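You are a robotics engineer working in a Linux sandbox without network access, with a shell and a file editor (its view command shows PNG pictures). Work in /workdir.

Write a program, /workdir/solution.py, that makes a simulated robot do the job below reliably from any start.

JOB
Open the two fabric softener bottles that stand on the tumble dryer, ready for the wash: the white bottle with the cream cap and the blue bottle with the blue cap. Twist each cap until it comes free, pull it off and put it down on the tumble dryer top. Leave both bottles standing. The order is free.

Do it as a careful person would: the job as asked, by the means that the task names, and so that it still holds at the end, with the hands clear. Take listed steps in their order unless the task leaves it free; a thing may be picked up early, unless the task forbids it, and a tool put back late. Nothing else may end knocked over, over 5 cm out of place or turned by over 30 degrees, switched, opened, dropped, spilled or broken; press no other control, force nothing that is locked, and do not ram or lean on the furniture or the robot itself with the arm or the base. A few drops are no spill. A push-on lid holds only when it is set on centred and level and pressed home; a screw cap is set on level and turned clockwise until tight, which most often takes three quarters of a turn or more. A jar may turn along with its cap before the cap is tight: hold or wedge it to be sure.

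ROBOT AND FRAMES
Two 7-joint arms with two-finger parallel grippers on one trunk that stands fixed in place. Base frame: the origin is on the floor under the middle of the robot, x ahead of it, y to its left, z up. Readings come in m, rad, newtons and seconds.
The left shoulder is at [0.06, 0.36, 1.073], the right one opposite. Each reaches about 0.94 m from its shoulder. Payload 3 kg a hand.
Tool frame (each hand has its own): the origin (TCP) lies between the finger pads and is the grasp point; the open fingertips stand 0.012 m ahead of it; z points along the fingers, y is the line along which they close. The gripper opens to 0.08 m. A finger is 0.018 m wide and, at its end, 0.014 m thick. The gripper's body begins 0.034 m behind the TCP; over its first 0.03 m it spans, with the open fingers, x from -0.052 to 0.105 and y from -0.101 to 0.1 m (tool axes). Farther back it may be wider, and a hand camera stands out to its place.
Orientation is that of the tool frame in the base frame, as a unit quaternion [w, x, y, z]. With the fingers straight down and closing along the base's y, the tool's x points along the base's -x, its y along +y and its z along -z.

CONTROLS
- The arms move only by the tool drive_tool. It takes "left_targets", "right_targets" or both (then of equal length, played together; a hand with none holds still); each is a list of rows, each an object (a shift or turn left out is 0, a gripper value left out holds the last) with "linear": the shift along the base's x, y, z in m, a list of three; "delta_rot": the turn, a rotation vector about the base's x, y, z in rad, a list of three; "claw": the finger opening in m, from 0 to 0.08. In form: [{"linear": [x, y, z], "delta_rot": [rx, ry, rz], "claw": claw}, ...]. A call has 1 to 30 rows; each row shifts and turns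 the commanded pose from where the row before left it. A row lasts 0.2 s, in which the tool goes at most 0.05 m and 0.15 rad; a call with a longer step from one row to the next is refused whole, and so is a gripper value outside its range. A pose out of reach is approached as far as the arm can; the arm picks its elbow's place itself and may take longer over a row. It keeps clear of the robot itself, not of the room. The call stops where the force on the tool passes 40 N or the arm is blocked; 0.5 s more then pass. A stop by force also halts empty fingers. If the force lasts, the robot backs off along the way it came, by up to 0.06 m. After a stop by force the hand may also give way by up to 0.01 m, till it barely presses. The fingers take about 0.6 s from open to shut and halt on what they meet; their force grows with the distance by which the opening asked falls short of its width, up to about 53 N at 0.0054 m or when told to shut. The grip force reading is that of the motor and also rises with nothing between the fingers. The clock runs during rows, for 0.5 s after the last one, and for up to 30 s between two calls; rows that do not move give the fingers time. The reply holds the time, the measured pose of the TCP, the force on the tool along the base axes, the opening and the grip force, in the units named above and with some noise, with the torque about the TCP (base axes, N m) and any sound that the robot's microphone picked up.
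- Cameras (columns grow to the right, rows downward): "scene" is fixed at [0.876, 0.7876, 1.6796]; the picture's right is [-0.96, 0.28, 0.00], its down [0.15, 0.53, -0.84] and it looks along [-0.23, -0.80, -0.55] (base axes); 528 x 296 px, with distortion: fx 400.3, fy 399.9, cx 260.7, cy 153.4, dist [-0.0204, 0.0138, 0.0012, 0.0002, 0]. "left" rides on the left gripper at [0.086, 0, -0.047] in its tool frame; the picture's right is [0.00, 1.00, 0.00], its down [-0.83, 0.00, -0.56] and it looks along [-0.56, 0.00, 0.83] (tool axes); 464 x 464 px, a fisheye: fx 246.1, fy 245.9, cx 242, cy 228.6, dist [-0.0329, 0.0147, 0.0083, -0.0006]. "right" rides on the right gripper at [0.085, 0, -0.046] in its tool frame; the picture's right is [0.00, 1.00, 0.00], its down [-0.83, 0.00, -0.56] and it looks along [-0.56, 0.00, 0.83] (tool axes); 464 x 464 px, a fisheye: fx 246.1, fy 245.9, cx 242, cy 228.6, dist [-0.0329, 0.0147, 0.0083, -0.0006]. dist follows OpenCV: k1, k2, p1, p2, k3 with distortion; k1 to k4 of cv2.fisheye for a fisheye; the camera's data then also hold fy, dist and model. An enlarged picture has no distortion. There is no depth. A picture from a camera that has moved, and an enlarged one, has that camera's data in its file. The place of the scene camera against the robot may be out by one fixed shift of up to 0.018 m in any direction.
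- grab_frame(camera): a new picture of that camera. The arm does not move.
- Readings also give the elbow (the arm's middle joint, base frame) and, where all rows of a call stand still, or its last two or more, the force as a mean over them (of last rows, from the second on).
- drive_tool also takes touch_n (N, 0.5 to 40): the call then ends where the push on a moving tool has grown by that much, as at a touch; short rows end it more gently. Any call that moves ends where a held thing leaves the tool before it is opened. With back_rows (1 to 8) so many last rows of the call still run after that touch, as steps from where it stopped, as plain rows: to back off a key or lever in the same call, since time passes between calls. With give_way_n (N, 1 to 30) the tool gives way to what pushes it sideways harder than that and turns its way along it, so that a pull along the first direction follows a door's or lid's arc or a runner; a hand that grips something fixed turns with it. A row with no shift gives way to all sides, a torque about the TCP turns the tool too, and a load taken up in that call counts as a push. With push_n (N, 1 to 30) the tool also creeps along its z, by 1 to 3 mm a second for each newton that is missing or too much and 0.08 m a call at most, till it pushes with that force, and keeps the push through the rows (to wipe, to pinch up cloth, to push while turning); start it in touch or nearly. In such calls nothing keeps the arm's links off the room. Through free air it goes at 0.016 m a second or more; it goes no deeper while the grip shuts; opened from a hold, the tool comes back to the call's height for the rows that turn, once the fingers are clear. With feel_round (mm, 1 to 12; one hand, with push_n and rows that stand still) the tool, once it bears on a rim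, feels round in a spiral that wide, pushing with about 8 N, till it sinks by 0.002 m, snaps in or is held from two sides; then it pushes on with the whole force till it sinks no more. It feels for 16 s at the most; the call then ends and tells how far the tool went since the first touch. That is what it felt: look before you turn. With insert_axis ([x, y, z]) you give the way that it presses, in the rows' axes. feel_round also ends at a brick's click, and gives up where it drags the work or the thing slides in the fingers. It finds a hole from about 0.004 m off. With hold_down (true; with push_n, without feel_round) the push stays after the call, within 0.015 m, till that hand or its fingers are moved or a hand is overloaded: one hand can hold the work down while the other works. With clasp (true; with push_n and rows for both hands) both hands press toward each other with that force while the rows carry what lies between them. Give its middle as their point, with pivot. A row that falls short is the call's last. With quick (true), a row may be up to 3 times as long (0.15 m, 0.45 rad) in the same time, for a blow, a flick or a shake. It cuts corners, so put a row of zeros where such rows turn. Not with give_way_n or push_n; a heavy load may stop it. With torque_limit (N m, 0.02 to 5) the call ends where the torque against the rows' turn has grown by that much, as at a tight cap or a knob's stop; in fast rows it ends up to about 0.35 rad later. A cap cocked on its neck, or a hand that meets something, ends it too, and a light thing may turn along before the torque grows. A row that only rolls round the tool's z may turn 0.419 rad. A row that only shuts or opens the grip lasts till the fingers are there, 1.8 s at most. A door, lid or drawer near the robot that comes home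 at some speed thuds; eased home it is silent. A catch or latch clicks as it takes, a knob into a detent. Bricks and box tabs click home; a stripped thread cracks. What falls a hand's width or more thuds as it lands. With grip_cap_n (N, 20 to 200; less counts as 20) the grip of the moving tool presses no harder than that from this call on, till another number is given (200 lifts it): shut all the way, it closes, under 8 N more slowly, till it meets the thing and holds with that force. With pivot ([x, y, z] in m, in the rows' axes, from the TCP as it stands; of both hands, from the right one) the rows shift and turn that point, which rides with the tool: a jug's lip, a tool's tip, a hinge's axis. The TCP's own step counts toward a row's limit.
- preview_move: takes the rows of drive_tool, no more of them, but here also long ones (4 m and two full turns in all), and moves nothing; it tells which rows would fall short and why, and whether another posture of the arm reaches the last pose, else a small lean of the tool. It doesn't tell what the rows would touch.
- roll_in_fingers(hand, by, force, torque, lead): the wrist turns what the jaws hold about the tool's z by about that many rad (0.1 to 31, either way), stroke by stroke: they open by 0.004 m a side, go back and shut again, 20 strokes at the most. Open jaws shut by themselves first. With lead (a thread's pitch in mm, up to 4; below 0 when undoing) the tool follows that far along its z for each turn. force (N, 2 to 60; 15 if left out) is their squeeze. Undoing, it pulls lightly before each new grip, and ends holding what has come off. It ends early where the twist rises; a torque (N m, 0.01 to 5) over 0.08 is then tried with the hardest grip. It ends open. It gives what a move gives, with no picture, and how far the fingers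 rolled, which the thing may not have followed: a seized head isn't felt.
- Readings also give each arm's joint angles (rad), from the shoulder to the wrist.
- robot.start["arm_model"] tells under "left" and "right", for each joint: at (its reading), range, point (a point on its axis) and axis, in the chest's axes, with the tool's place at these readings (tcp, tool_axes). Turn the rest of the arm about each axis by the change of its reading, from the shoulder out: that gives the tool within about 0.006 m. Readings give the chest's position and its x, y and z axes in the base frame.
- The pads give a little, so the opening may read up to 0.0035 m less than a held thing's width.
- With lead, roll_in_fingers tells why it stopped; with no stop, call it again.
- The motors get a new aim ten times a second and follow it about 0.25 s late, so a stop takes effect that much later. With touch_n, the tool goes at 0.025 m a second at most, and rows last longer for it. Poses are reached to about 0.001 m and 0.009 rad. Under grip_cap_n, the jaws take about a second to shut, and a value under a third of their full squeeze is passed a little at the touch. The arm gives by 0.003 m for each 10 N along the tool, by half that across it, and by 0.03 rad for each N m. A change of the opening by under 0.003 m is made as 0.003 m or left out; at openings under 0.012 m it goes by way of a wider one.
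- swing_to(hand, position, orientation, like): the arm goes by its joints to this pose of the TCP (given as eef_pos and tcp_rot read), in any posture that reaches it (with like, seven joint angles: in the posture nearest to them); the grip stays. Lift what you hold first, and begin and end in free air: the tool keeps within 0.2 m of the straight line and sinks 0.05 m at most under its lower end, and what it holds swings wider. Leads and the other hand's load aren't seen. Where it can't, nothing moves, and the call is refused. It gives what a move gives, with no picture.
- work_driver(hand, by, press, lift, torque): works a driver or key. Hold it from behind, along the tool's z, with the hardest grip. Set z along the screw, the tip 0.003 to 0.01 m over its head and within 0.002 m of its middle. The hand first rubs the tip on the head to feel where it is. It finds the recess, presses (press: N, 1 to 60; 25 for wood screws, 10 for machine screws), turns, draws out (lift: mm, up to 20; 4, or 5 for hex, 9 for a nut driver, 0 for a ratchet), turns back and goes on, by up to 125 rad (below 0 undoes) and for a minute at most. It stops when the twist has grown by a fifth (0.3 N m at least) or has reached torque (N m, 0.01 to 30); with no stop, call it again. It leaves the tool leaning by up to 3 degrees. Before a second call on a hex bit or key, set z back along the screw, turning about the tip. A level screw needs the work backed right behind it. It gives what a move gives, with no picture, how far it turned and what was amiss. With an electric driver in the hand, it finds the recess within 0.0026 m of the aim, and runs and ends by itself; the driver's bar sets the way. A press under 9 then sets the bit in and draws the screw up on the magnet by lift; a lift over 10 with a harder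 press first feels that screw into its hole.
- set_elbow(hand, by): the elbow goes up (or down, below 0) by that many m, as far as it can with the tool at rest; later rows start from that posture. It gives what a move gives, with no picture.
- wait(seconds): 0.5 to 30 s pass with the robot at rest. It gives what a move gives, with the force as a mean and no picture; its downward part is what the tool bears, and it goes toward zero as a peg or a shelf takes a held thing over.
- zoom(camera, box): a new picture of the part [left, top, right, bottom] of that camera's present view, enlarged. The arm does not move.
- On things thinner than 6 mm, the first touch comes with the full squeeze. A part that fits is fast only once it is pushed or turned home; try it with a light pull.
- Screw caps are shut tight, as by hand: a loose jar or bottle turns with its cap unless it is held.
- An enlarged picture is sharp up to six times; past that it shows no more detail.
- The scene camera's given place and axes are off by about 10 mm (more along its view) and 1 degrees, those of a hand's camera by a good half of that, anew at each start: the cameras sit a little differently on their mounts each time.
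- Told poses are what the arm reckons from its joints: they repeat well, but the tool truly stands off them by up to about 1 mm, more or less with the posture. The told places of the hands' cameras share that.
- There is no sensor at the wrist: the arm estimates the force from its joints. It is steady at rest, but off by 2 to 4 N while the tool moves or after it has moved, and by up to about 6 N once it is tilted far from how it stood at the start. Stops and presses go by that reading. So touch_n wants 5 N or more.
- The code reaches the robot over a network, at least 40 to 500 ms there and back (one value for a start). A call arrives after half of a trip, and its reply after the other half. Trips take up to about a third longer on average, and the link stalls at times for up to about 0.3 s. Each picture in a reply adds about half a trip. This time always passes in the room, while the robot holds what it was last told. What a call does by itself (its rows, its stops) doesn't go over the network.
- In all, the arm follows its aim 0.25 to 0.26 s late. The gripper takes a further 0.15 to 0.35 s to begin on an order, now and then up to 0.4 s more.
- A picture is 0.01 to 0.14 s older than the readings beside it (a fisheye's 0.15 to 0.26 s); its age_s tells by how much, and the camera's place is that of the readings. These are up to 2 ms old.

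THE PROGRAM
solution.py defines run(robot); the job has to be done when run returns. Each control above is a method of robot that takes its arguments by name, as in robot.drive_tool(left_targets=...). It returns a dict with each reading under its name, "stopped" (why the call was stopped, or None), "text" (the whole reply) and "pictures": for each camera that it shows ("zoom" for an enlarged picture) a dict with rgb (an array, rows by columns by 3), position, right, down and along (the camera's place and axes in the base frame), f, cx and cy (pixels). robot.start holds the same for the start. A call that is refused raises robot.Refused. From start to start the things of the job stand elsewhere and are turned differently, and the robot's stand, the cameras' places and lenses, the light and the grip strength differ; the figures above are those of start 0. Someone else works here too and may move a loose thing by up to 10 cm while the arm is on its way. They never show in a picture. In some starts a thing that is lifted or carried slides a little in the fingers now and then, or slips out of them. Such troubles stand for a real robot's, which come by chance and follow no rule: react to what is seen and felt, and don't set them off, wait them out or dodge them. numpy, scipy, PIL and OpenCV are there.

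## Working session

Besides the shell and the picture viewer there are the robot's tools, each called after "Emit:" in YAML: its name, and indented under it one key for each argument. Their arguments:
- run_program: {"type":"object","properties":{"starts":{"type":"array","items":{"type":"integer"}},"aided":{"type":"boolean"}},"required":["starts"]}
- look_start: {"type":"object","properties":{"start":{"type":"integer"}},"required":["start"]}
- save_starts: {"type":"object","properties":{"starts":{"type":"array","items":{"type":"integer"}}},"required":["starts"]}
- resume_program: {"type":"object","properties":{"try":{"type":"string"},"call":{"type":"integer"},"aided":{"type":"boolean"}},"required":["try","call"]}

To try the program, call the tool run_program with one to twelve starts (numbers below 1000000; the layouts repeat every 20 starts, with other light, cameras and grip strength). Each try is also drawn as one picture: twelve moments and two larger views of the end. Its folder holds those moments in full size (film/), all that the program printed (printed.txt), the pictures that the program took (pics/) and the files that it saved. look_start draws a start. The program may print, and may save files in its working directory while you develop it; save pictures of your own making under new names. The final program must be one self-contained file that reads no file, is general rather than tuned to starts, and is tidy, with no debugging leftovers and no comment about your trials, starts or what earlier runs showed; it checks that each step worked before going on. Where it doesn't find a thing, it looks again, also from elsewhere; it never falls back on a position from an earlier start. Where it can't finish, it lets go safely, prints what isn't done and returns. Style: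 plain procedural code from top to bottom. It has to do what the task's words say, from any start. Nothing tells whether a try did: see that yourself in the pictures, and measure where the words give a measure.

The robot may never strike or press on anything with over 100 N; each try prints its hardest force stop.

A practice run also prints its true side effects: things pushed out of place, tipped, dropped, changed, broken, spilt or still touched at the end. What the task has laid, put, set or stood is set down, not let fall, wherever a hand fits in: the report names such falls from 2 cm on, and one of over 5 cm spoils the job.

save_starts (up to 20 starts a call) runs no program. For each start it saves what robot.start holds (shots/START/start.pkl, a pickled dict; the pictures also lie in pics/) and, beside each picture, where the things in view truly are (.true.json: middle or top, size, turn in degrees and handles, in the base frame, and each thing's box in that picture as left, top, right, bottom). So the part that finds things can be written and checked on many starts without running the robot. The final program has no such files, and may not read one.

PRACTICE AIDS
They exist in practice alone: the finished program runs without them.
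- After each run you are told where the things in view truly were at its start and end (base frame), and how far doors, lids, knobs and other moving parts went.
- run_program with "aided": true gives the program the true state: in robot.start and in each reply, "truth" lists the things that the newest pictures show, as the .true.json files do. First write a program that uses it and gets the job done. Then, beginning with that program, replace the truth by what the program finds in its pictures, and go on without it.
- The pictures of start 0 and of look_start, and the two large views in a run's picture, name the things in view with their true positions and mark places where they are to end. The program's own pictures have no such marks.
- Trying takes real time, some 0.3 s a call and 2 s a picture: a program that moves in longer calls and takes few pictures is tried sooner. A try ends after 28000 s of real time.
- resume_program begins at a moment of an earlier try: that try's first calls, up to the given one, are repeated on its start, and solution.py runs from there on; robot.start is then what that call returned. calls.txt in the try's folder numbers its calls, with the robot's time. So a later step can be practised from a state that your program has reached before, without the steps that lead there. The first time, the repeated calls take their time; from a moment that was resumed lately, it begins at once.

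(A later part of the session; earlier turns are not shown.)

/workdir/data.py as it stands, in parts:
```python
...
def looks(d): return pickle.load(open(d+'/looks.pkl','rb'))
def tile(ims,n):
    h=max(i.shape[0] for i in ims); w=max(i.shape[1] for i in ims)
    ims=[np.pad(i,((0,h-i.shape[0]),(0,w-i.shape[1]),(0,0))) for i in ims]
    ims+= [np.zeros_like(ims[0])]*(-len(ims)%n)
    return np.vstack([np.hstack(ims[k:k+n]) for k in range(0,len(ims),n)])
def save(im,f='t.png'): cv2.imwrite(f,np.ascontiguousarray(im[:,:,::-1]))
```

```bash
cd /workdir && cat src/c_move.py src/d_truth.py
```

```text
# ---------------------------------------------------------------- moving

def command(world, control, **arguments):
    world["now"] = getattr(world["robot"], control)(**arguments)
    return world["now"]


def joints(world, hand):
    return np.array(world["now"][hand + "_joint angles"])


def tool_pose(world, hand):
    w, x, y, z = world["now"][hand + "_tcp_rot"]
    return np.array(world["now"][hand + "_eef_pos"]), Rotation.from_quat([x, y, z, w]).as_matrix()


def tool_heading(world, hand):
    axes = tool_pose(world, hand)[1]
    return np.arctan2(axes[0, 1], -axes[1, 1])


def opening(world, hand):
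    return world["now"][hand + "_grip_width"]


def upward_force(world, hand):
    return world["now"][hand + "_force"][2]


def rows_for(shift=(0, 0, 0), rotation=(0, 0, 0), step=0.025, turn_step=0.1):
    """Rows that make a shift and a turn evenly."""
    count = max(int(np.ceil(max(np.linalg.norm(shift) / step, np.linalg.norm(rotation) / turn_step))), 1)
    return [{"linear": (np.array(shift) / count).tolist(), "delta_rot": (np.array(rotation) / count).tolist()}] * count


def drive(world, hand, rows, **options):
    """Play rows; gives the reason if they were stopped."""
    for k in range(0, len(rows), 30):
        stopped = command(world, "drive_tool", **{hand + "_targets": rows[k:k + 30]}, **options)["stopped"]
        if stopped:
            return stopped
    return None


def move_to(world, hand, position, axes, step=0.025, within=0.002, **options):
    """Go straight to a pose through free air, and check that the hand got there."""
    for attempt in range(4):
        here, here_axes = tool_pose(world, hand)
        rotation = Rotation.from_matrix(axes @ here_axes.T).as_rotvec()
        leeway = 3 if attempt > 1 else 1
        if np.linalg.norm(position - here) < within * leeway and np.linalg.norm(rotation) < 12 * within * leeway:
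            return
        if attempt < 3 and drive(world, hand, rows_for(position - here, rotation, step), **options):
            raise Trouble(f"the {hand} hand was stopped: {world['now']['stopped']}")
    raise Trouble(f"the {hand} hand did not reach its aim")


def set_jaws(world, hand, width):
    drive(world, hand, [{"claw": width}])
    if width and abs(opening(world, hand) - width) > 0.006:
        drive(world, hand, [{"claw": width}] * 4)
    return opening(world, hand)


def posture_for(world, hand, position, axes, like):
    q, reached = inverse(world["arms"][hand], position[None], axes[None], like[None], 40)
    return q[0] if reached[0] else None


def drawn_back(world, hand, q, distance):
    """Posture q with the hand nearer to the shoulder and a little higher."""
    position, axes = (v[0] for v in forward(world["arms"][hand], q[None])[:2])
    aim = bearing(world, hand, position)
    return posture_for(world, hand, position + distance * np.array([-np.cos(aim), -np.sin(aim), 0.35]), axes, q)


def station_posture(world, hand, x, y, z, slew, pitch):
    """A posture with the hand out on its own side, turned inward and pitched down (degrees)."""
    position, axes = np.array([x, -INWARD[hand] * y, z]), tool_axes(INWARD[hand] * slew * DEG, pitch * DEG)
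    return inverse(world["arms"][hand], position[None], axes[None], REST_POSTURE[None], 40)[0][0]


def swing(world, hand, q):
    """Go by the joints to a posture not far off; if the robot finds no such way, go straight."""
    position, axes = (v[0] for v in forward(world["arms"][hand], q[None])[:2])
    quaternion = np.roll(Rotation.from_matrix(axes).as_quat(), 1)
    try:
        stopped = command(world, "swing_to", hand=hand, position=position.tolist(),
                          orientation=quaternion.tolist(), like=q.tolist())["stopped"]
    except world["robot"].Refused:
        return move_to(world, hand, position, axes, within=0.01)
    if stopped:
        raise Trouble(f"the {hand} arm was stopped: {stopped}")


def travel(world, hand, goal):
    """Swing the arm to a posture, by a way that keeps clear of things, furniture and the other arm."""
    arm, tree, start = world["arms"][hand], things(world), joints(world, hand)
    if np.abs(goal - start).max() < 0.03:
        return
    other_arm = arm_balls(world["arms"][OTHER[hand]], joints(world, OTHER[hand])[None])[0]
    outs, ins = ([None] + [drawn_back(world, hand, q, d) for d in (0.1, 0.2)] for q in (start, goal))
    rest, ways = station_posture(world, hand, *REST_POSE), []
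    for vias in [(a, b, c) for a in outs for b in (None, rest) for c in ins]:
        way = [start] + [q for q in vias if q is not None] + [goal]
        track = np.vstack([np.linspace(a, b, 25) for a, b in zip(way, way[1:])])
        gaps = room_for(world, tree, arm_balls(arm, track), BALL_RADII, other_arm)
        squeeze = max(min(0.035, gaps[0], gaps[-1]) - gaps.min(), 0)
        if squeeze < 0.004 or gaps.min() > 0.012:
            ways.append((np.abs(np.diff(way, axis=0)).max(1).sum() + 0.3 * len(way) + 150 * squeeze, way))
    if not ways:
        raise Trouble(f"no clear way for the {hand} arm")
    way = min(ways, key=lambda found: found[0])[1]
    for a, b in zip(way, way[1:]):
        for q in np.linspace(a, b, int(np.abs((b - a) * SWING_WEIGHTS).max()) + 2)[1:]:
            swing(world, hand, q)


def retire(world, hand):
    travel(world, hand, station_posture(world, hand, *REST_POSE))


def back_out(world, hand, approach):
    """Open the jaws and leave a grip the way the hand came."""
    if set_jaws(world, hand, OPEN) < OPEN - 0.01:
        raise Trouble(f"the {hand} jaws did not open")
    position, axes = tool_pose(world, hand)
    over, near = way_in(world, position, axes, *approach)
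    move_to(world, hand, near, axes, step=0.015, within=0.004)
    move_to(world, hand, over, axes, within=0.006)
    world["engaged"].pop(hand, None)


import pickle, sys
np.set_printoptions(precision=3, suppress=True, linewidth=250)
import time
DEV = {"looks": [], "log": [], "k": 0, "t0": time.time()}


def log(tag, hand, *more):
    n = DEV["world"]["now"]
    p = np.array(n[hand + "_eef_pos"][:2])
    near = [min([x for x in n.get("truth", []) if x["name"] == k] or [{}], key=lambda x: np.hypot(*(x.get("centre", [0, 0])[:2] - p))) for k in ("fabric softener", "lid")]
    more = more + ("|", near[0].get("centre"), near[0].get("yaw"), near[0].get("tilt"), near[1].get("centre"), near[1].get("yaw"), "rt%d" % (time.time() - DEV["t0"]))
    DEV["log"].append(" ".join(str(x) for x in (n["time_s"], tag, hand, n[hand + "_eef_pos"], "F", n[hand + "_force"], "T", n[hand + "_ft_torque"], "w", n[hand + "_grip_width"], "q", np.round(n[hand + "_joint angles"], 2).tolist(), *more)))


_command = command


def command(world, control, **a):
    try:
        r = _command(world, control, **a)
    except Exception as e:
        DEV["log"].append("REFUSED %s %s %s" % (control, a if control == "swing_to" else "", e))
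        raise
    hand = a.get("hand") or ("left" if "left_targets" in a else "right")
    extra = {k: v for k, v in r.items() if not k.startswith(("left", "right", "chest", "time", "text", "pict", "truth", "stopped", "stops so"))}
    if control == "swing_to":
        log("  swing", hand, "dq %.2f" % np.abs(np.array(a["like"]) - r[hand + "_joint angles"]).max(), r["stopped"] or "", extra or "")
    else:
        rows = a[hand + "_targets"]
        log("  drive%d" % len(rows), hand, r["stopped"] or "", extra or "")
    return r


def dev_start(world):
    DEV["world"] = world


def dev_end(world):
    open("log.txt", "w").write("\n".join(DEV["log"]))
    pickle.dump({"looks": DEV["looks"], "start": {k: v for k, v in world["robot"].start.items()}}, open("looks.pkl", "wb"))
    print("END", world["now"]["time_s"], "real", round(time.time() - DEV["t0"]), "cpu", round(time.process_time()), time.strftime("%H:%M:%S"), [(b["name"], int(np.degrees(b["turned"])), b["cap_at"]) for b in world["bottles"]])


def snap(world, camera, tag, bottle=None):
    r = world["robot"].grab_frame(camera=camera)
    DEV["looks"].append({"tag": tag, "camera": camera, "pic": r["pictures"][camera], "truth": r.get("truth"), "now": {k: v for k, v in world["now"].items() if k not in ("pictures", "truth", "text")},
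                         "bottle": bottle and bottle["name"], "bottles": [dict(b, pose=b["pose"].copy()) for b in world.get("bottles", [])], "engaged": dict(world["engaged"])})
    return r


def boxpts(c, s, h, step=0.01):
    g = np.stack(np.meshgrid(np.arange(-s[0] / 2, s[0] / 2 + 1e-6, step), np.arange(-s[1] / 2, s[1] / 2 + 1e-6, step), np.arange(0, h + 1e-6, step)), -1).reshape(-1, 3)
    return g + [c[0], c[1], 0.85]


def survey(world):
    th = world["robot"].start["truth"]
    t = np.array([x for x in th if "top" in x][0]["top"][:2])
    world.update(height=0.85, front=t[0] - 0.275, right=t[1] - 0.29, clutter=np.vstack([boxpts(t + [-0.135, 0.02], (0.10, 0.06), 0.06), boxpts(t + [0.003, 0.191], (0.26, 0.18), 0.03), boxpts(t + [0.145, -0.16], (0.11, 0.11), 0.12), boxpts(t + [0.10, -0.16], (0.12, 0.02), 0.16)]), bottles=[])
    for hand in HANDS:
        retire(world, hand)
        snap(world, hand, "rest")
    for hand in HANDS:
        for k, p in enumerate(SURVEY_POSES):
            travel(world, hand, station_posture(world, hand, *p))
            r = snap(world, hand, "survey%d" % k)
            if k == 0:
                th = r["truth"]
        retire(world, hand)
    snap(world, "scene", "survey")
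    for name, x in zip(("white", "blue"), sorted([x for x in th if x["name"] == "fabric softener"], key=lambda x: x["centre"][0])):
        p = np.array([x["centre"][0], x["centre"][1], np.radians(x["yaw"])])
        world["bottles"].append({"name": name, "pose": p, "home": p.copy(), "capped": True, "loose": False, "turned": 0.0, "cap_at": None})


def look_at(world, hand, bottle, handled=False):
    th = snap(world, hand, "after" if handled else "look", bottle)["truth"]
    x = min([x for x in th if x["name"] == "fabric softener"], key=lambda x: np.hypot(*(x["centre"][:2] - bottle["pose"][:2])))
    lid = min([x for x in th if x["name"] == "lid"] or [x], key=lambda x: np.hypot(*(x["centre"][:2] - bottle["pose"][:2])))
    off = np.r_[x["centre"][:2] - bottle["pose"][:2], wrap(np.radians(x["yaw"]) - bottle["pose"][2], np.pi)]
    log("LOOK " + bottle["name"], hand, "off", off[:2] * 1000, round(np.degrees(off[2])))
    bottle["pose"] = bottle["pose"] + off
    if np.hypot(*off[:2]) > 0.012 or abs(off[2]) > 15 * DEG:
        if not handled:
            bottle["home"] = bottle["home"] + off
            raise Trouble("moved %s" % off)


def check_cap(world, hand, bottle):
    th = snap(world, hand, "cap", bottle)["truth"]
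    log("CAP", hand, [x for x in th if x["name"] == "lid"])
```

```bash
cd /workdir && cat src/e_job.py; cat data.py vis.py lay.py sh_log.py
```

```text
# ---------------------------------------------------------------- the job

def cap_middle(world, bottle):
    return np.r_[bottle["pose"][:2], world["height"] + GRIP_HEIGHT]


def take_cap(world, bottle, grip):
    """Grip the cap, looking on the way whether the bottle is still there."""
    hand, axes = grip["hand"], tool_axes(grip["heading"], grip["pitch"])
    travel(world, hand, grip["track"][0])
    look_at(world, hand, bottle)
    world["engaged"][hand] = CAP_APPROACH
    move_to(world, hand, cap_middle(world, bottle) - CAP_APPROACH[0] * axes[:, 2], axes, step=0.02)
    look_at(world, hand, bottle)
    move_to(world, hand, cap_middle(world, bottle), axes, within=0.0015, touch_n=10)
    start, force = tool_pose(world, hand), upward_force(world, hand)
    set_jaws(world, hand, 0.0)
    check_grip(world, hand)
    return start, force


def check_grip(world, hand):
    if abs(opening(world, hand) - 2 * CAP_RADIUS) > 0.006:
        raise Trouble(f"the {hand} jaws do not hold the cap")


def carry(world, bottle, route, grip):
    """Take a bottle along a route just clear of the top; if it slides in the jaws, stand it down at once."""
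    hand = grip["hand"]
    take_cap(world, bottle, grip)
    standing, heading = upward_force(world, hand), tool_heading(world, hand)
    offset = np.r_[route[0][:2] - tool_pose(world, hand)[0][:2], route[0][2] - bottle["pose"][2]]
    stops = in_steps(np.vstack([route[0] - offset, route[1:]]), 0.2, 90 * DEG)
    drive(world, hand, rows_for(CARRY_LIFT * UP, step=0.004))
    hanging = upward_force(world, hand)
    log("lift", hand, standing, hanging)
    for shift in np.diff(stops, axis=0):
        if upward_force(world, hand) > hanging + 6 or drive(
                world, hand, rows_for(shift * [1, 1, 0], shift[2] * UP, step=0.008, turn_step=0.08), touch_n=6):
            log("slid", hand, upward_force(world, hand))
            break
    else:
        drive(world, hand, rows_for(-(CARRY_LIFT + 0.001) * UP, step=0.002), touch_n=7)
    log("down", hand, upward_force(world, hand))
    turned = wrap(tool_heading(world, hand) - heading)
    bottle["pose"] = np.r_[tool_pose(world, hand)[0][:2], bottle["pose"][2] + turned]
    back_out(world, hand, CAP_APPROACH)
    look_at(world, hand, bottle, handled=True)


def bring(world, bottle, goal, margin):
    """Carry a bottle to a pose, in as many goes as it takes."""
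    for _ in range(8):
        miss = bottle["pose"] - goal
        if np.hypot(*miss[:2]) < 0.008 and abs(miss[2]) < 7 * DEG:
            return
        route = route_to(world, explore(world, bottle, bottle["pose"]), goal)
        legs = route is not None and (plan_carry(world, bottle, route, margin)
                                      or plan_carry(world, bottle, route, margin / 2))
        if not legs:
            raise Trouble(f"no way to carry the {bottle['name']} bottle")
        retire(world, OTHER[legs[0][1]["hand"]])
        carry(world, bottle, *legs[0])
    raise Trouble(f"the {bottle['name']} bottle did not get to its place")


def hold_body(world, bottle, hold):
    """Take the bottle by its waist, across its narrow side."""
    hand = hold["hand"]
    travel(world, hand, hold["track"][0])
    world["engaged"][hand] = HOLD_APPROACH
    for stage, options in ((3, {}), (4, {"within": 0.0015, "touch_n": 12})):
        look_at(world, hand, bottle)
        heading = hold["heading"] + wrap(bottle["pose"][2] - hold["heading"], np.pi)
        positions, axes = hold_paths(world, np.array([[*bottle["pose"][:2], heading]]))
        move_to(world, hand, positions[0, stage], axes[0, stage], step=0.02, **options)
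    if not 0.052 < set_jaws(world, hand, 0.0) < 0.070:
        raise Trouble(f"the {hand} jaws missed the {bottle['name']} bottle's waist")
    log("held", hand)


def regrip(world, hand, start, rows):
    """Open the jaws, go back round the cap by these rows and shut them again."""
    stopped = drive(world, hand, rows[0] + [{"claw": OPEN}] + rows[1] + [{"claw": 0.0}])
    position, axes = tool_pose(world, hand)
    if stopped or np.linalg.norm(position - start[0]) > 0.004 or np.abs(axes - start[1]).max() > 0.08:
        log("regrip off", hand, position - start[0])
        set_jaws(world, hand, OPEN)
        move_to(world, hand, *start, within=0.0015)
        set_jaws(world, hand, 0.0)
    check_grip(world, hand)


def loosen(world, bottle, holder, margin):
    """With one hand on the body, turn the cap with the other until it goes easily."""
    holds = [h for h in body_holds(world, bottle, bottle["pose"][None], margin / 2) if h["hand"] == holder]
    if not holds:
        raise Trouble(f"no hold on the {bottle['name']} bottle")
    hand = OTHER[holder]
    retire(world, hand)
    hold_body(world, bottle, holds[0])
    grips = twist_grips(world, bottle, bottle["pose"], holder, joints(world, holder), margin / 2)
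    if not grips:
        raise Trouble(f"no room to turn the {bottle['name']} bottle's cap")
    start, stroke = take_cap(world, bottle, grips[0])[0], grips[0]["turn"]
    slack, pace = world["now"][holder + "_ft_torque"][2], 0.06
    for _ in range(8):
        stroke = min(stroke, LOOSE_TURN + 20 * DEG - bottle["turned"])
        heading = tool_heading(world, hand)
        stopped = drive(world, hand, rows_for(rotation=stroke * UP, turn_step=pace))
        torque = world["now"][holder + "_ft_torque"][2] - slack
        log("twist", hand, "holder", round(torque, 2), world["now"][holder + "_force"])
        if stopped:
            raise Trouble(f"the twist was stopped: {stopped}")
        if torque < EASY_TORQUE:
            bottle["turned"] += wrap(tool_heading(world, hand) - heading)
            pace = 0.14
        if bottle["turned"] > LOOSE_TURN:
            break
        regrip(world, hand, start, ([], rows_for(rotation=-stroke * UP, turn_step=0.14)))
    else:
        raise Trouble(f"the {bottle['name']} bottle's cap stays tight")
    bottle["loose"] = True
    back_out(world, hand, CAP_APPROACH)
    retire(world, hand)
    back_out(world, holder, HOLD_APPROACH)
    look_at(world, holder, bottle, handled=True)
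    retire(world, holder)


def run_off(world, bottle, grip):
    """Unscrew a loose cap stroke by stroke, trying after each whether it lifts off without the bottle."""
    hand, lift = grip["hand"], rows_for(TEST_LIFT * UP, step=0.003)
    start, empty = take_cap(world, bottle, grip)
    for k in range(int(900 * DEG / grip["turn"])):
        heading = tool_heading(world, hand)
        PRESS = (0.001, 0.0025, 0.004)[(k + DEV["k"]) % 3]
        press = rows_for(-PRESS * UP) + [{}]
        stopped = drive(world, hand, press + rows_for(rotation=grip["turn"] * UP, turn_step=0.14))
        bottle["turned"] += wrap(tool_heading(world, hand) - heading)
        log("stroke", hand, round(np.degrees(bottle["turned"])), "press", PRESS, round(upward_force(world, hand) - empty, 1))
        if stopped:
            raise Trouble(f"the twist was stopped: {stopped}")
        raised = -PRESS
        for height in (TEST_LIFT, 2 * TEST_LIFT):
            drive(world, hand, rows_for((height - raised) * UP, step=0.004) + [{}])
            raised = height
            log("test", hand, round(upward_force(world, hand) - empty, 1))
            if upward_force(world, hand) < empty - FELT_WEIGHT:
                break
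        else:
            DEV["k"] += k + 1
            return
        if raised > TEST_LIFT:
            drive(world, hand, rows_for(-TEST_LIFT * UP, step=0.002), touch_n=7)
            set_jaws(world, hand, OPEN)
            move_to(world, hand, *start, within=0.0015)
            regrip(world, hand, start, ([], []))
        else:
            regrip(world, hand, start, (rows_for(-raised * UP, step=0.004), rows_for(rotation=-grip["turn"] * UP, turn_step=0.14)))
    raise Trouble(f"the {bottle['name']} bottle's cap does not come free")


def set_cap_down(world, bottle, grip, margin):
    """Lift the freed cap off its neck and stand it on a free part of the top."""
    hand = grip["hand"]
    position, axes = tool_pose(world, hand)
    position[2] = world["height"] + CAP_CARRY_HEIGHT
    move_to(world, hand, position, axes, step=0.01, within=0.004)
    if opening(world, hand) < 2 * CAP_RADIUS - 0.006:
        raise Trouble("the cap left the jaws")
    bottle["capped"] = False
    spot = plan_cap_place(world, hand, grip["pitch"], joints(world, hand), margin / 2) or grip["place"]
    heading = tool_heading(world, hand)
    for share in (0.5, 1.0):
        axes = tool_axes(heading + share * spot["swing"], grip["pitch"] + share * spot["tilt"])
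        move_to(world, hand, position + share * np.r_[spot["place"] - position[:2], 0], axes, within=0.004)
    down = np.r_[spot["place"], world["height"] + GRIP_HEIGHT - CAP_FOOT]
    move_to(world, hand, down + 0.02 * UP, axes)
    drive(world, hand, rows_for(-0.030 * UP, step=0.002), touch_n=6)
    log("capdown", hand)
    set_jaws(world, hand, OPEN)
    bottle["cap_at"] = spot["place"]
    move_to(world, hand, down + 0.05 * UP, axes, step=0.015, within=0.004)
    check_cap(world, hand, bottle)
    move_to(world, hand, np.r_[spot["place"], world["height"] + TRAVEL_HEIGHT], axes, within=0.006)
    world["engaged"].pop(hand)


def is_home(bottle):
    off = bottle["pose"] - bottle["home"]
    return np.hypot(*off[:2]) < HOME_SHIFT and abs(off[2]) < HOME_TURN


def loosen_one(world, bottle, margin):
    """Find a place where both hands can get at the bottle, clearing the other one away if need be."""
    station = plan_station(world, bottle, margin)
    for other in world["bottles"]:
        if other is not bottle and other["capped"] and (station is None or station["cost"] > FAIR_COST):
            cleared = plan_parking(world, bottle, other, margin)
            if cleared and (station is None or cleared["cost"] + 0.3 < station["cost"]):
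                bring(world, other, cleared["parking"], margin)
                station = cleared
    if station is None:
        raise Trouble(f"no place to hold the {bottle['name']} bottle")
    bring(world, bottle, station["hold"]["pose"], margin)
    loosen(world, bottle, station["hold"]["hand"], margin)
    stand_home(world, bottle, margin)


def stand_home(world, bottle, margin):
    if not is_home(bottle):
        end = plan_end_pose(world, bottle, margin)
        bring(world, bottle, end["pose"] if end else bottle["home"], margin)


def open_one(world, bottle, margin):
    """Take the loosened cap off a bottle that stands at home, and set it down."""
    grip = plan_finish(world, bottle, bottle["pose"], margin)
    if grip is None or grip["cost"] > FAIR_COST:
        end = plan_end_pose(world, bottle, margin)
        if end and (grip is None or end["cost"] + 0.4 < grip["cost"]):
            bring(world, bottle, end["pose"], margin)
            grip = plan_finish(world, bottle, bottle["pose"], margin / 2)
    if grip is None:
        raise Trouble(f"no room to unscrew the {bottle['name']} bottle's cap")
    retire(world, OTHER[grip["hand"]])
    run_off(world, bottle, grip)
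    set_cap_down(world, bottle, grip, margin)


def let_go(world):
    """Free both hands and draw them back."""
    for hand, approach in sorted(world["engaged"].items(), key=lambda item: item[1] is HOLD_APPROACH):
        back_out(world, hand, approach)
        retire(world, hand)
    for hand in HANDS:
        retire(world, hand)


def run(robot):
    world = {"robot": robot, "now": robot.start, "arms": read_arms(robot.start), "engaged": {}}
    dev_start(world)
    try:
        main(world)
    finally:
        dev_end(world)


def main(world):
    survey(world)
    setbacks = 0
    while setbacks < 4:
        bottles = sorted(world["bottles"], key=lambda b: -b["home"][0])
        steps = ([(loosen_one, b) for b in bottles if not b["loose"]]
                 + [(stand_home, b) for b in bottles if b["capped"] and not is_home(b)]
                 + [(open_one, b) for b in bottles if b["capped"]])
        if not steps:
            break
        step, bottle = steps[0]
        try:
            print("STEP", step.__name__, bottle["name"], world["now"]["time_s"])
            step(world, bottle, 0.01)
        except Trouble as trouble:
            print("Setback:", trouble)
            setbacks += 1
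            let_go(world)
    let_go(world)
import pickle, glob, numpy as np, cv2
def looks(d): return pickle.load(open(d+'/looks.pkl','rb'))
def tile(ims,n):
    h=max(i.shape[0] for i in ims); w=max(i.shape[1] for i in ims)
    ims=[np.pad(i,((0,h-i.shape[0]),(0,w-i.shape[1]),(0,0))) for i in ims]
    ims+= [np.zeros_like(ims[0])]*(-len(ims)%n)
    return np.vstack([np.hstack(ims[k:k+n]) for k in range(0,len(ims),n)])
def save(im,f='t.png'): cv2.imwrite(f,np.ascontiguousarray(im[:,:,::-1]))
import numpy as np, cv2, json
def load(f):
    p=json.load(open(f[:-4]+'.json'))
    for k in ('position','right','down','along'): p[k]=np.array(p[k])
    p['rgb']=cv2.imread(f)[:,:,::-1].copy(); return p
def project(p,X):
    d=np.asarray(X,float)-p['position']
    x,y,z=d@p['right'],d@p['down'],d@p['along']
    k=p.get('dist'); m=p.get('model')
    if m=='fisheye':
        r=np.hypot(x,y)+1e-12; t=np.arctan2(r,z); t2=t*t
        s=t*(1+t2*(k[0]+t2*(k[1]+t2*(k[2]+t2*k[3]))))/r
        a,b=x*s,y*s
    else:
        a,b=x/z,y/z
        if k is not None:
            r2=a*a+b*b; g=1+r2*(k[0]+r2*(k[1]+r2*k[4]))
            a,b=a*g+2*k[2]*a*b+k[3]*(r2+2*a*a),b*g+k[2]*(r2+2*b*b)+2*k[3]*a*b
    return np.stack([p['cx']+p['f']*a,p['cy']+p.get('fy',p['f'])*b],-1)
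def sample(p,X):
    uv=project(p,X).astype(np.float32)
    return cv2.remap(p['rgb'],uv[...,0],uv[...,1],cv2.INTER_LINEAR)
import json, pickle, numpy as np
def truth(i):
    th=json.load(open(f'shots/{i}/pics/000_left.true.json'))['things']
    top=[t for t in th if 'top' in t][0]['top']
    return top,[np.array([t['centre'][0],t['centre'][1],np.radians(t['yaw'])]) for t in th if t['name']=='fabric softener']
def boxpts(c,s,h,step=0.01):
    g=np.stack(np.meshgrid(np.arange(-s[0]/2,s[0]/2+1e-6,step),np.arange(-s[1]/2,s[1]/2+1e-6,step),np.arange(0,h+1e-6,step)),-1).reshape(-1,3)
    return g+[c[0],c[1],0.85]
def clutter(top):
    t=np.array(top[:2])
    return np.vstack([boxpts(t+[-0.135,0.02],(0.10,0.06),0.06),boxpts(t+[0.003,0.191],(0.26,0.18),0.03),boxpts(t+[0.145,-0.16],(0.11,0.11),0.12),boxpts(t+[0.10,-0.16],(0.12,0.02),0.16)])
def make_world(read_arms,top,poses):
    s=pickle.load(open('shots/0/start.pkl','rb'))
    return {'arms':read_arms(s),'height':0.85,'front':top[0]-0.275,'right':top[1]-0.29,'clutter':clutter(top),'caps':[],
      'bottles':[{'name':n,'pose':p.copy(),'home':p.copy(),'capped':True,'cap_at':None} for n,p in zip(('white','blue'),poses)]}
import sys,re
# compact view of a log: time tag hand F w extra | truth
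pat=sys.argv[1]
for d in sys.argv[2:]:
    print('==',d)
    for l in open(d+'/log.txt'):
        if re.search(pat,l):
            l=re.sub(r' q \[[^\]]*\]','',l); l=re.sub(r'np\.float64','',l); l=re.sub(r' rt\d+','',l); l=l.replace(', ',' ').replace('the force on the tool changed by as much as was asked; the commanded pose now lies on the row\'s line as far along as the tool got','TOUCH')
            print(l.rstrip()[:230])
```

```bash
cd /workdir && python3 -c "
import data,numpy as np
L=data.looks('runs/013_start2')['looks']
print([(l['tag'],l['camera']) for l in L])
ims=[l['pic']['rgb'] for l in L if l['tag'] in('rest','survey0','survey1')]
data.save(data.tile(ims,3))
print(L[0]['pic'].keys()); print(L[2]['truth'])
"
```

```text
[('rest', 'left'), ('rest', 'right'), ('survey0', 'left'), ('survey1', 'left'), ('survey0', 'right'), ('survey1', 'right'), ('survey', 'scene'), ('look', 'right'), ('look', 'right'), ('after', 'right'), ('look', 'left'), ('look', 'left'), ('look', 'right'), ('look', 'right'), ('after', 'left'), ('look', 'right'), ('look', 'right'), ('after', 'right'), ('look', 'right'), ('look', 'right'), ('after', 'right'), ('look', 'left'), ('look', 'left'), ('look', 'right'), ('look', 'right'), ('after', 'left'), ('look', 'right'), ('look', 'right'), ('after', 'right'), ('look', 'right'), ('look', 'right'), ('cap', 'right'), ('look', 'right'), ('look', 'right'), ('cap', 'right')]
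dict_keys(['position', 'right', 'down', 'along', 'f', 'cx', 'cy', 'fy', 'dist', 'model', 'age_s', 'rgb'])
[{'name': 'fabric softener', 'centre': [0.679, -0.126, 0.981], 'size': [0.112, 0.066, 0.263], 'yaw': 58.0, 'tilt': 0, 'foot_top_z': [0.85, 1.113]}, {'name': 'tumble dryer top', 'top': [0.855, 0.05, 0.85], 'size': [0.58, 0.55], 'yaw': -90.0}, {'name': 'fabric softener', 'centre': [0.837, -0.091, 0.981], 'size': [0.112, 0.066, 0.263], 'yaw': 28.0, 'tilt': 0, 'foot_top_z': [0.85, 1.113]}, {'name': 'penne box', 'centre': [0.428, -0.872, 1.235], 'size': [0.12, 0.05, 0.19], 'yaw': -180.0, 'tilt': 0, 'foot_top_z': [1.14, 1.33]}, {'name': 'lid', 'centre': [0.679, -0.126, 1.098], 'size': [0.05, 0.05, 0.036], 'yaw': 58.0, 'tilt': 0, 'foot_top_z': [1.08, 1.116]}]
```

View /workdir/t.png

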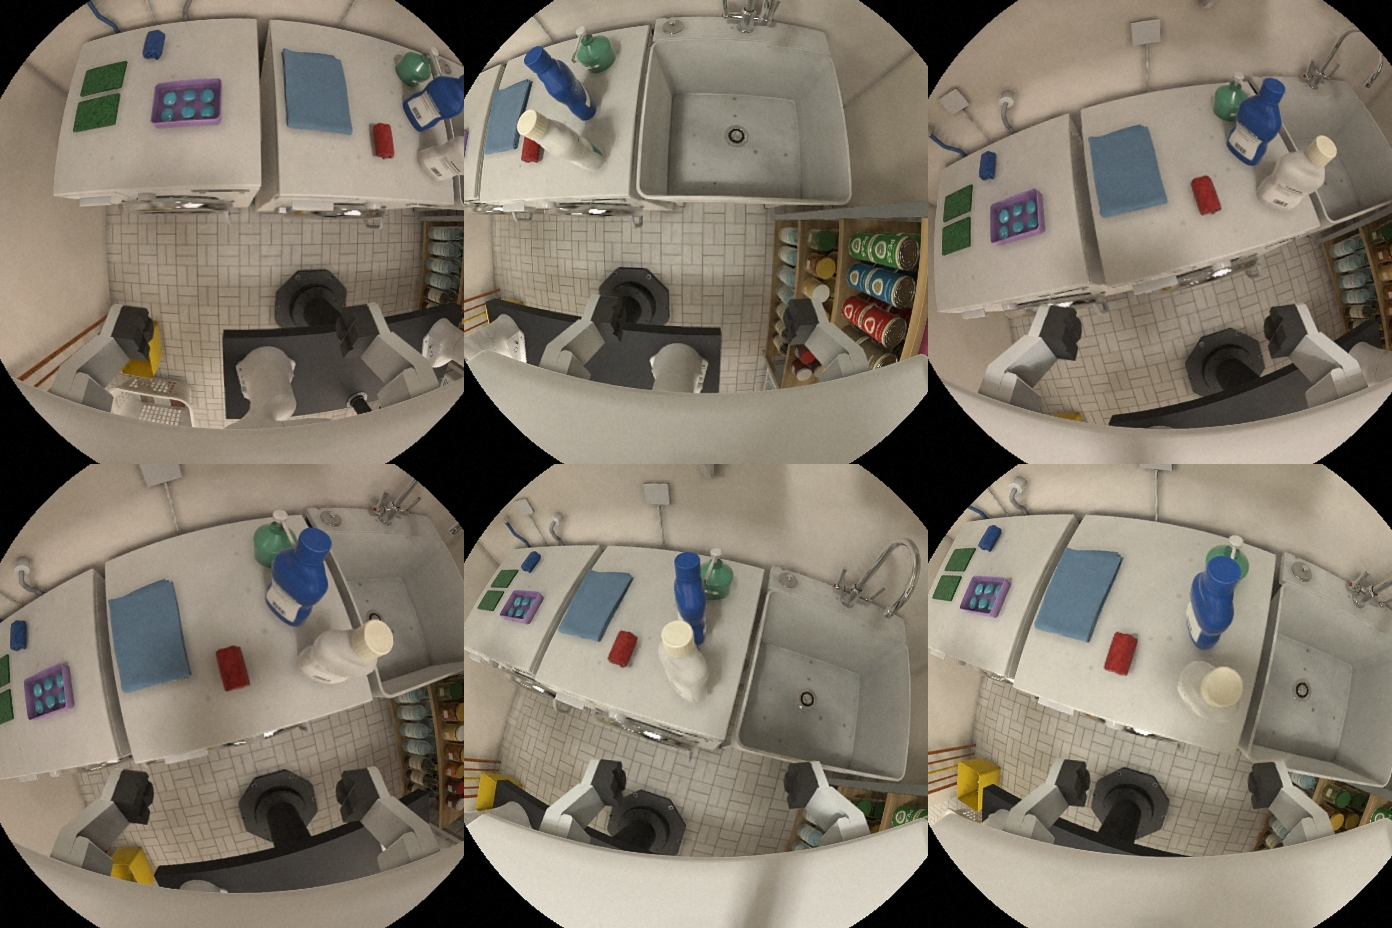

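```bash
cd /workdir && python3 -c "
import data,numpy as np
L=data.looks('runs/013_start10')['looks']
print([(i,l['tag'],l['camera'],l['bottle']) for i,l in enumerate(L)])
ims=[l['pic']['rgb'] for l in L if l['camera']=='right' and l['tag']!='rest'][:9]
data.save(data.tile(ims,3))
"
```

```text
[(0, 'rest', 'left', None), (1, 'rest', 'right', None), (2, 'survey0', 'left', None), (3, 'survey1', 'left', None), (4, 'survey0', 'right', None), (5, 'survey1', 'right', None), (6, 'survey', 'scene', None), (7, 'look', 'right', 'blue'), (8, 'look', 'right', 'blue'), (9, 'after', 'right', 'blue'), (10, 'look', 'left', 'blue'), (11, 'look', 'left', 'blue'), (12, 'look', 'right', 'blue'), (13, 'look', 'right', 'blue'), (14, 'after', 'left', 'blue'), (15, 'look', 'right', 'blue'), (16, 'look', 'right', 'blue'), (17, 'after', 'right', 'blue'), (18, 'look', 'right', 'blue'), (19, 'look', 'right', 'blue'), (20, 'after', 'right', 'blue'), (21, 'look', 'left', 'white'), (22, 'look', 'left', 'white'), (23, 'look', 'right', 'white'), (24, 'look', 'right', 'white'), (25, 'after', 'left', 'white'), (26, 'look', 'right', 'blue'), (27, 'look', 'right', 'blue'), (28, 'cap', 'right', 'blue'), (29, 'look', 'right', 'white'), (30, 'look', 'right', 'white')]
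```

View /workdir/t.png

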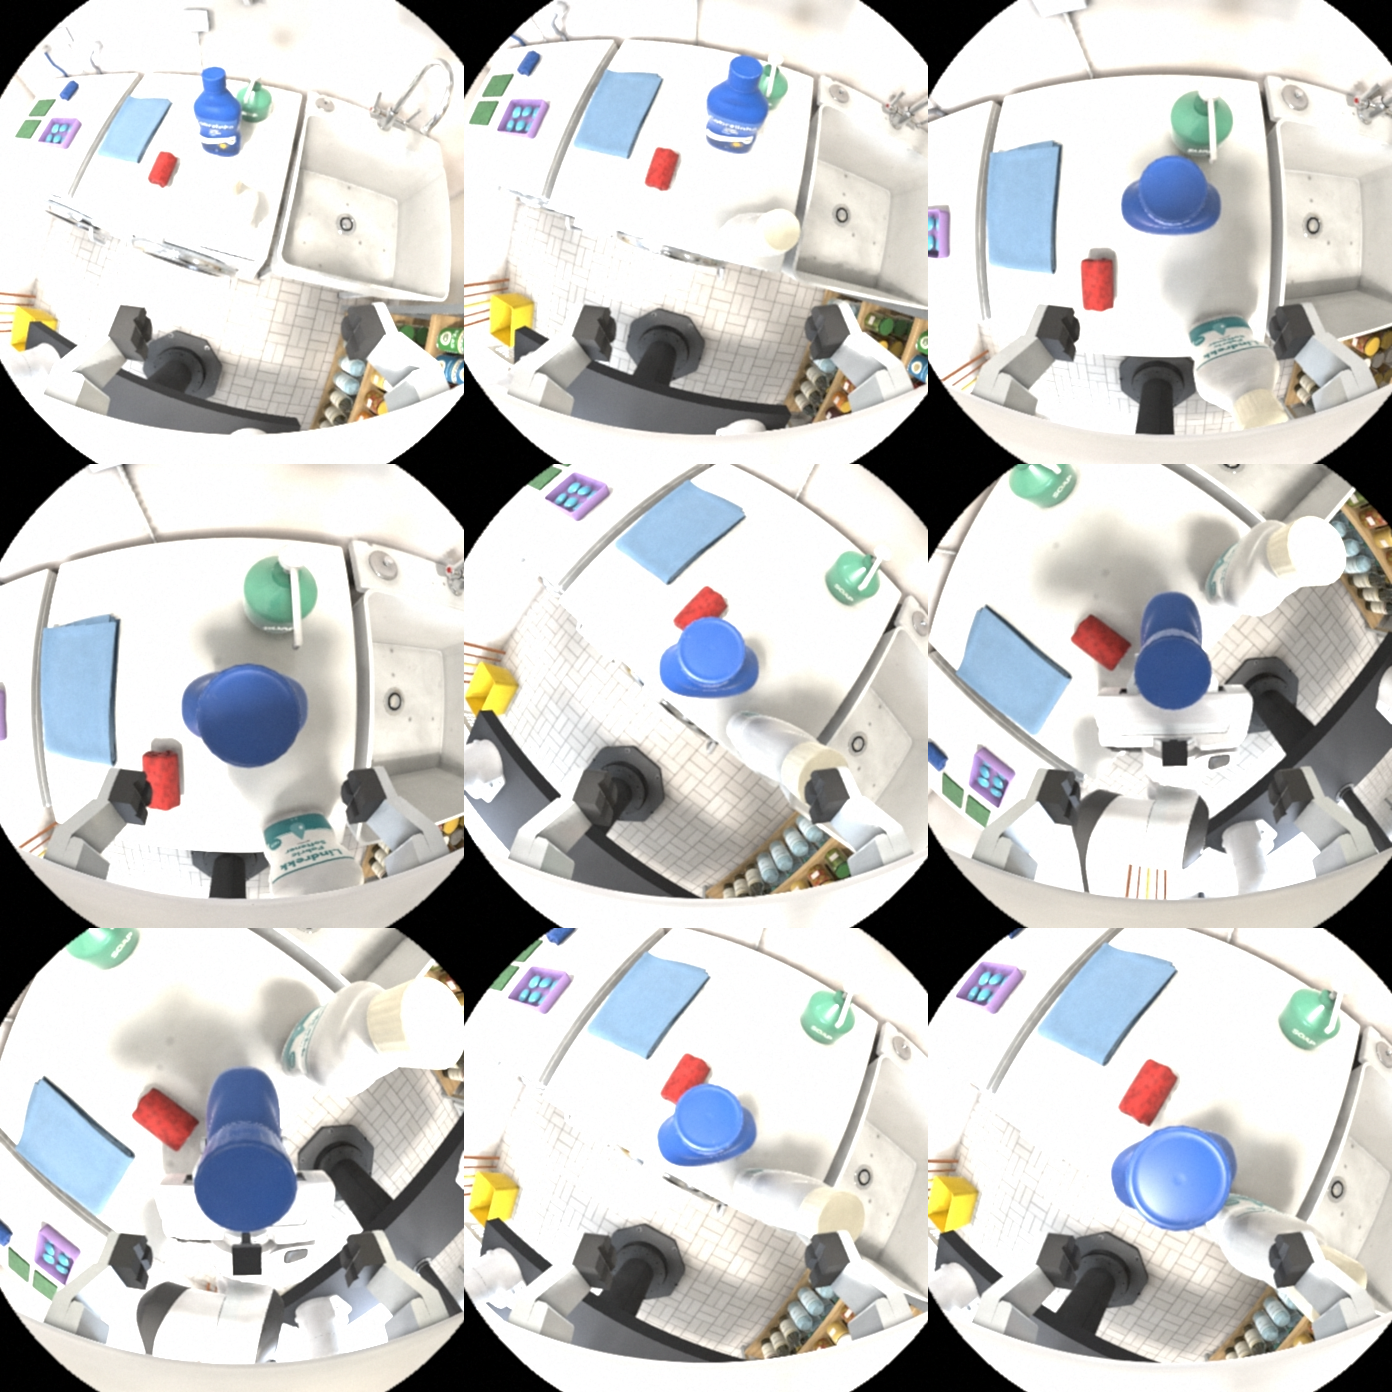

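Emit:
save_starts:
  starts: [20,21,22,23,24,25,26,27,28,29,30,31,32,33,34,35,36,37,38,39]

```text
shots/20: start.pkl, pics/000_scene.true.json, pics/000_right.true.json, pics/000_left.true.json
shots/21: start.pkl, pics/000_scene.true.json, pics/000_right.true.json, pics/000_left.true.json
shots/22: start.pkl, pics/000_scene.true.json, pics/000_right.true.json, pics/000_left.true.json
shots/23: start.pkl, pics/000_scene.true.json, pics/000_right.true.json, pics/000_left.true.json
shots/24: start.pkl, pics/000_scene.true.json, pics/000_right.true.json, pics/000_left.true.json
shots/25: start.pkl, pics/000_scene.true.json, pics/000_right.true.json, pics/000_left.true.json
shots/26: start.pkl, pics/000_scene.true.json, pics/000_right.true.json, pics/000_left.true.json
shots/27: start.pkl, pics/000_scene.true.json, pics/000_right.true.json, pics/000_left.true.json
shots/28: start.pkl, pics/000_scene.true.json, pics/000_right.true.json, pics/000_left.true.json
shots/29: start.pkl, pics/000_scene.true.json, pics/000_right.true.json, pics/000_left.true.json
shots/30: start.pkl, pics/000_scene.true.json, pics/000_right.true.json, pics/000_left.true.json
shots/31: start.pkl, pics/000_scene.true.json, pics/000_right.true.json, pics/000_left.true.json
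shots/32: start.pkl, pics/000_scene.true.json, pics/000_right.true.json, pics/000_left.true.json
shots/33: start.pkl, pics/000_scene.true.json, pics/000_right.true.json, pics/000_left.true.json
shots/34: start.pkl, pics/000_scene.true.json, pics/000_right.true.json, pics/000_left.true.json
shots/35: start.pkl, pics/000_scene.true.json, pics/000_right.true.json, pics/000_left.true.json
shots/36: start.pkl, pics/000_scene.true.json, pics/000_right.true.json, pics/000_left.true.json
shots/37: start.pkl, pics/000_scene.true.json, pics/000_right.true.json, pics/000_left.true.json
shots/38: start.pkl, pics/000_scene.true.json, pics/000_right.true.json, pics/000_left.true.json
shots/39: start.pkl, pics/000_scene.true.json, pics/000_right.true.json, pics/000_left.true.json
```

```bash
cd /workdir && python3 -c "
import cv2,numpy as np,os
for i in range(40):
    if not os.path.exists(f'shots/{i}'): continue
    s=''
    for c in ('left','right','scene'):
        im=cv2.imread(f'shots/{i}/pics/000_{c}.png')
        m=im.max(2)>12
        s+=' %s clip %.2f p80 %s'%(c,(im.min(2)[m]>=250).mean(),np.percentile(im[m][:,::-1],80,axis=0).astype(int))
    print(i,s)
"
```

```text
0  left clip 0.00 p80 [169 161 154] right clip 0.00 p80 [156 146 137] scene clip 0.00 p80 [182 175 165]
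1  left clip 0.00 p80 [156 152 147] right clip 0.00 p80 [156 144 132] scene clip 0.00 p80 [151 136 127]
2  left clip 0.00 p80 [175 163 146] right clip 0.00 p80 [169 161 144] scene clip 0.00 p80 [190 188 172]
3  left clip 0.00 p80 [193 179 164] right clip 0.00 p80 [161 146 132] scene clip 0.00 p80 [165 151 136]
4  left clip 0.00 p80 [159 150 140] right clip 0.00 p80 [173 161 149] scene clip 0.00 p80 [160 154 142]
5  left clip 0.00 p80 [150 148 148] right clip 0.00 p80 [152 150 148] scene clip 0.00 p80 [178 174 165]
6  left clip 0.00 p80 [197 185 170] right clip 0.00 p80 [186 173 161] scene clip 0.00 p80 [169 163 154]
7  left clip 0.00 p80 [184 174 164] right clip 0.00 p80 [183 178 169] scene clip 0.00 p80 [190 186 176]
8  left clip 0.00 p80 [179 174 172] right clip 0.00 p80 [183 176 177] scene clip 0.00 p80 [187 181 174]
9  left clip 0.01 p80 [212 202 194] right clip 0.00 p80 [180 169 160] scene clip 0.00 p80 [218 197 178]
10  left clip 0.00 p80 [202 199 202] right clip 0.48 p80 [255 255 255] scene clip 0.00 p80 [162 155 150]
11  left clip 0.00 p80 [187 171 156] right clip 0.00 p80 [147 140 134] scene clip 0.00 p80 [158 151 141]
12  left clip 0.00 p80 [213 204 195] right clip 0.00 p80 [203 188 176] scene clip 0.01 p80 [180 170 159]
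13  left clip 0.00 p80 [164 161 158] right clip 0.00 p80 [151 147 143] scene clip 0.00 p80 [183 173 164]
14  left clip 0.00 p80 [180 170 160] right clip 0.00 p80 [163 157 150] scene clip 0.02 p80 [192 181 168]
15  left clip 0.00 p80 [147 139 133] right clip 0.00 p80 [150 146 146] scene clip 0.00 p80 [141 142 148]
16  left clip 0.00 p80 [174 169 160] right clip 0.00 p80 [195 182 168] scene clip 0.00 p80 [191 186 168]
17  left clip 0.00 p80 [158 152 137] right clip 0.00 p80 [163 151 137] scene clip 0.00 p80 [141 132 117]
18  left clip 0.00 p80 [145 145 144] right clip 0.00 p80 [146 138 138] scene clip 0.01 p80 [170 161 150]
19  left clip 0.00 p80 [208 203 201] right clip 0.00 p80 [164 157 149] scene clip 0.03 p80 [196 188 177]
20  left clip 0.00 p80 [176 167 159] right clip 0.00 p80 [169 154 143] scene clip 0.01 p80 [183 170 160]
21  left clip 0.00 p80 [151 148 142] right clip 0.00 p80 [163 154 145] scene clip 0.00 p80 [161 155 149]
22  left clip 0.00 p80 [195 190 185] right clip 0.00 p80 [165 157 150] scene clip 0.01 p80 [189 182 172]
23  left clip 0.00 p80 [160 156 156] right clip 0.00 p80 [190 181 173] scene clip 0.00 p80 [176 165 157]
24  left clip 0.00 p80 [199 186 171] right clip 0.00 p80 [182 181 172] scene clip 0.00 p80 [184 184 174]
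25  left clip 0.00 p80 [161 154 148] right clip 0.00 p80 [162 157 150] scene clip 0.00 p80 [173 165 154]
26  left clip 0.00 p80 [168 155 149] right clip 0.00 p80 [219 202 187] scene clip 0.00 p80 [189 171 159]
27  left clip 0.00 p80 [174 161 150] right clip 0.00 p80 [171 156 144] scene clip 0.00 p80 [158 157 150]
28  left clip 0.00 p80 [166 159 152] right clip 0.00 p80 [196 189 181] scene clip 0.00 p80 [171 166 158]
29  left clip 0.00 p80 [161 155 149] right clip 0.00 p80 [170 164 157] scene clip 0.00 p80 [161 153 143]
30  left clip 0.00 p80 [193 188 184] right clip 0.00 p80 [186 172 159] scene clip 0.00 p80 [174 166 154]
31  left clip 0.00 p80 [199 187 171] right clip 0.00 p80 [175 163 148] scene clip 0.00 p80 [174 169 158]
32  left clip 0.00 p80 [160 152 139] right clip 0.00 p80 [150 143 134] scene clip 0.00 p80 [182 170 151]
33  left clip 0.00 p80 [158 146 137] right clip 0.00 p80 [149 145 139] scene clip 0.00 p80 [181 170 165]
34  left clip 0.00 p80 [180 173 162] right clip 0.00 p80 [203 199 189] scene clip 0.00 p80 [185 184 172]
35  left clip 0.00 p80 [162 151 138] right clip 0.00 p80 [149 138 124] scene clip 0.00 p80 [152 148 135]
36  left clip 0.00 p80 [158 153 150] right clip 0.00 p80 [172 174 171] scene clip 0.00 p80 [176 174 166]
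37  left clip 0.00 p80 [173 162 152] right clip 0.00 p80 [159 147 136] scene clip 0.00 p80 [204 190 177]
38  left clip 0.00 p80 [149 140 132] right clip 0.00 p80 [166 156 149] scene clip 0.00 p80 [176 166 154]
39  left clip 0.00 p80 [178 171 148] right clip 0.00 p80 [183 170 157] scene clip 0.00 p80 [179 176 165]
```

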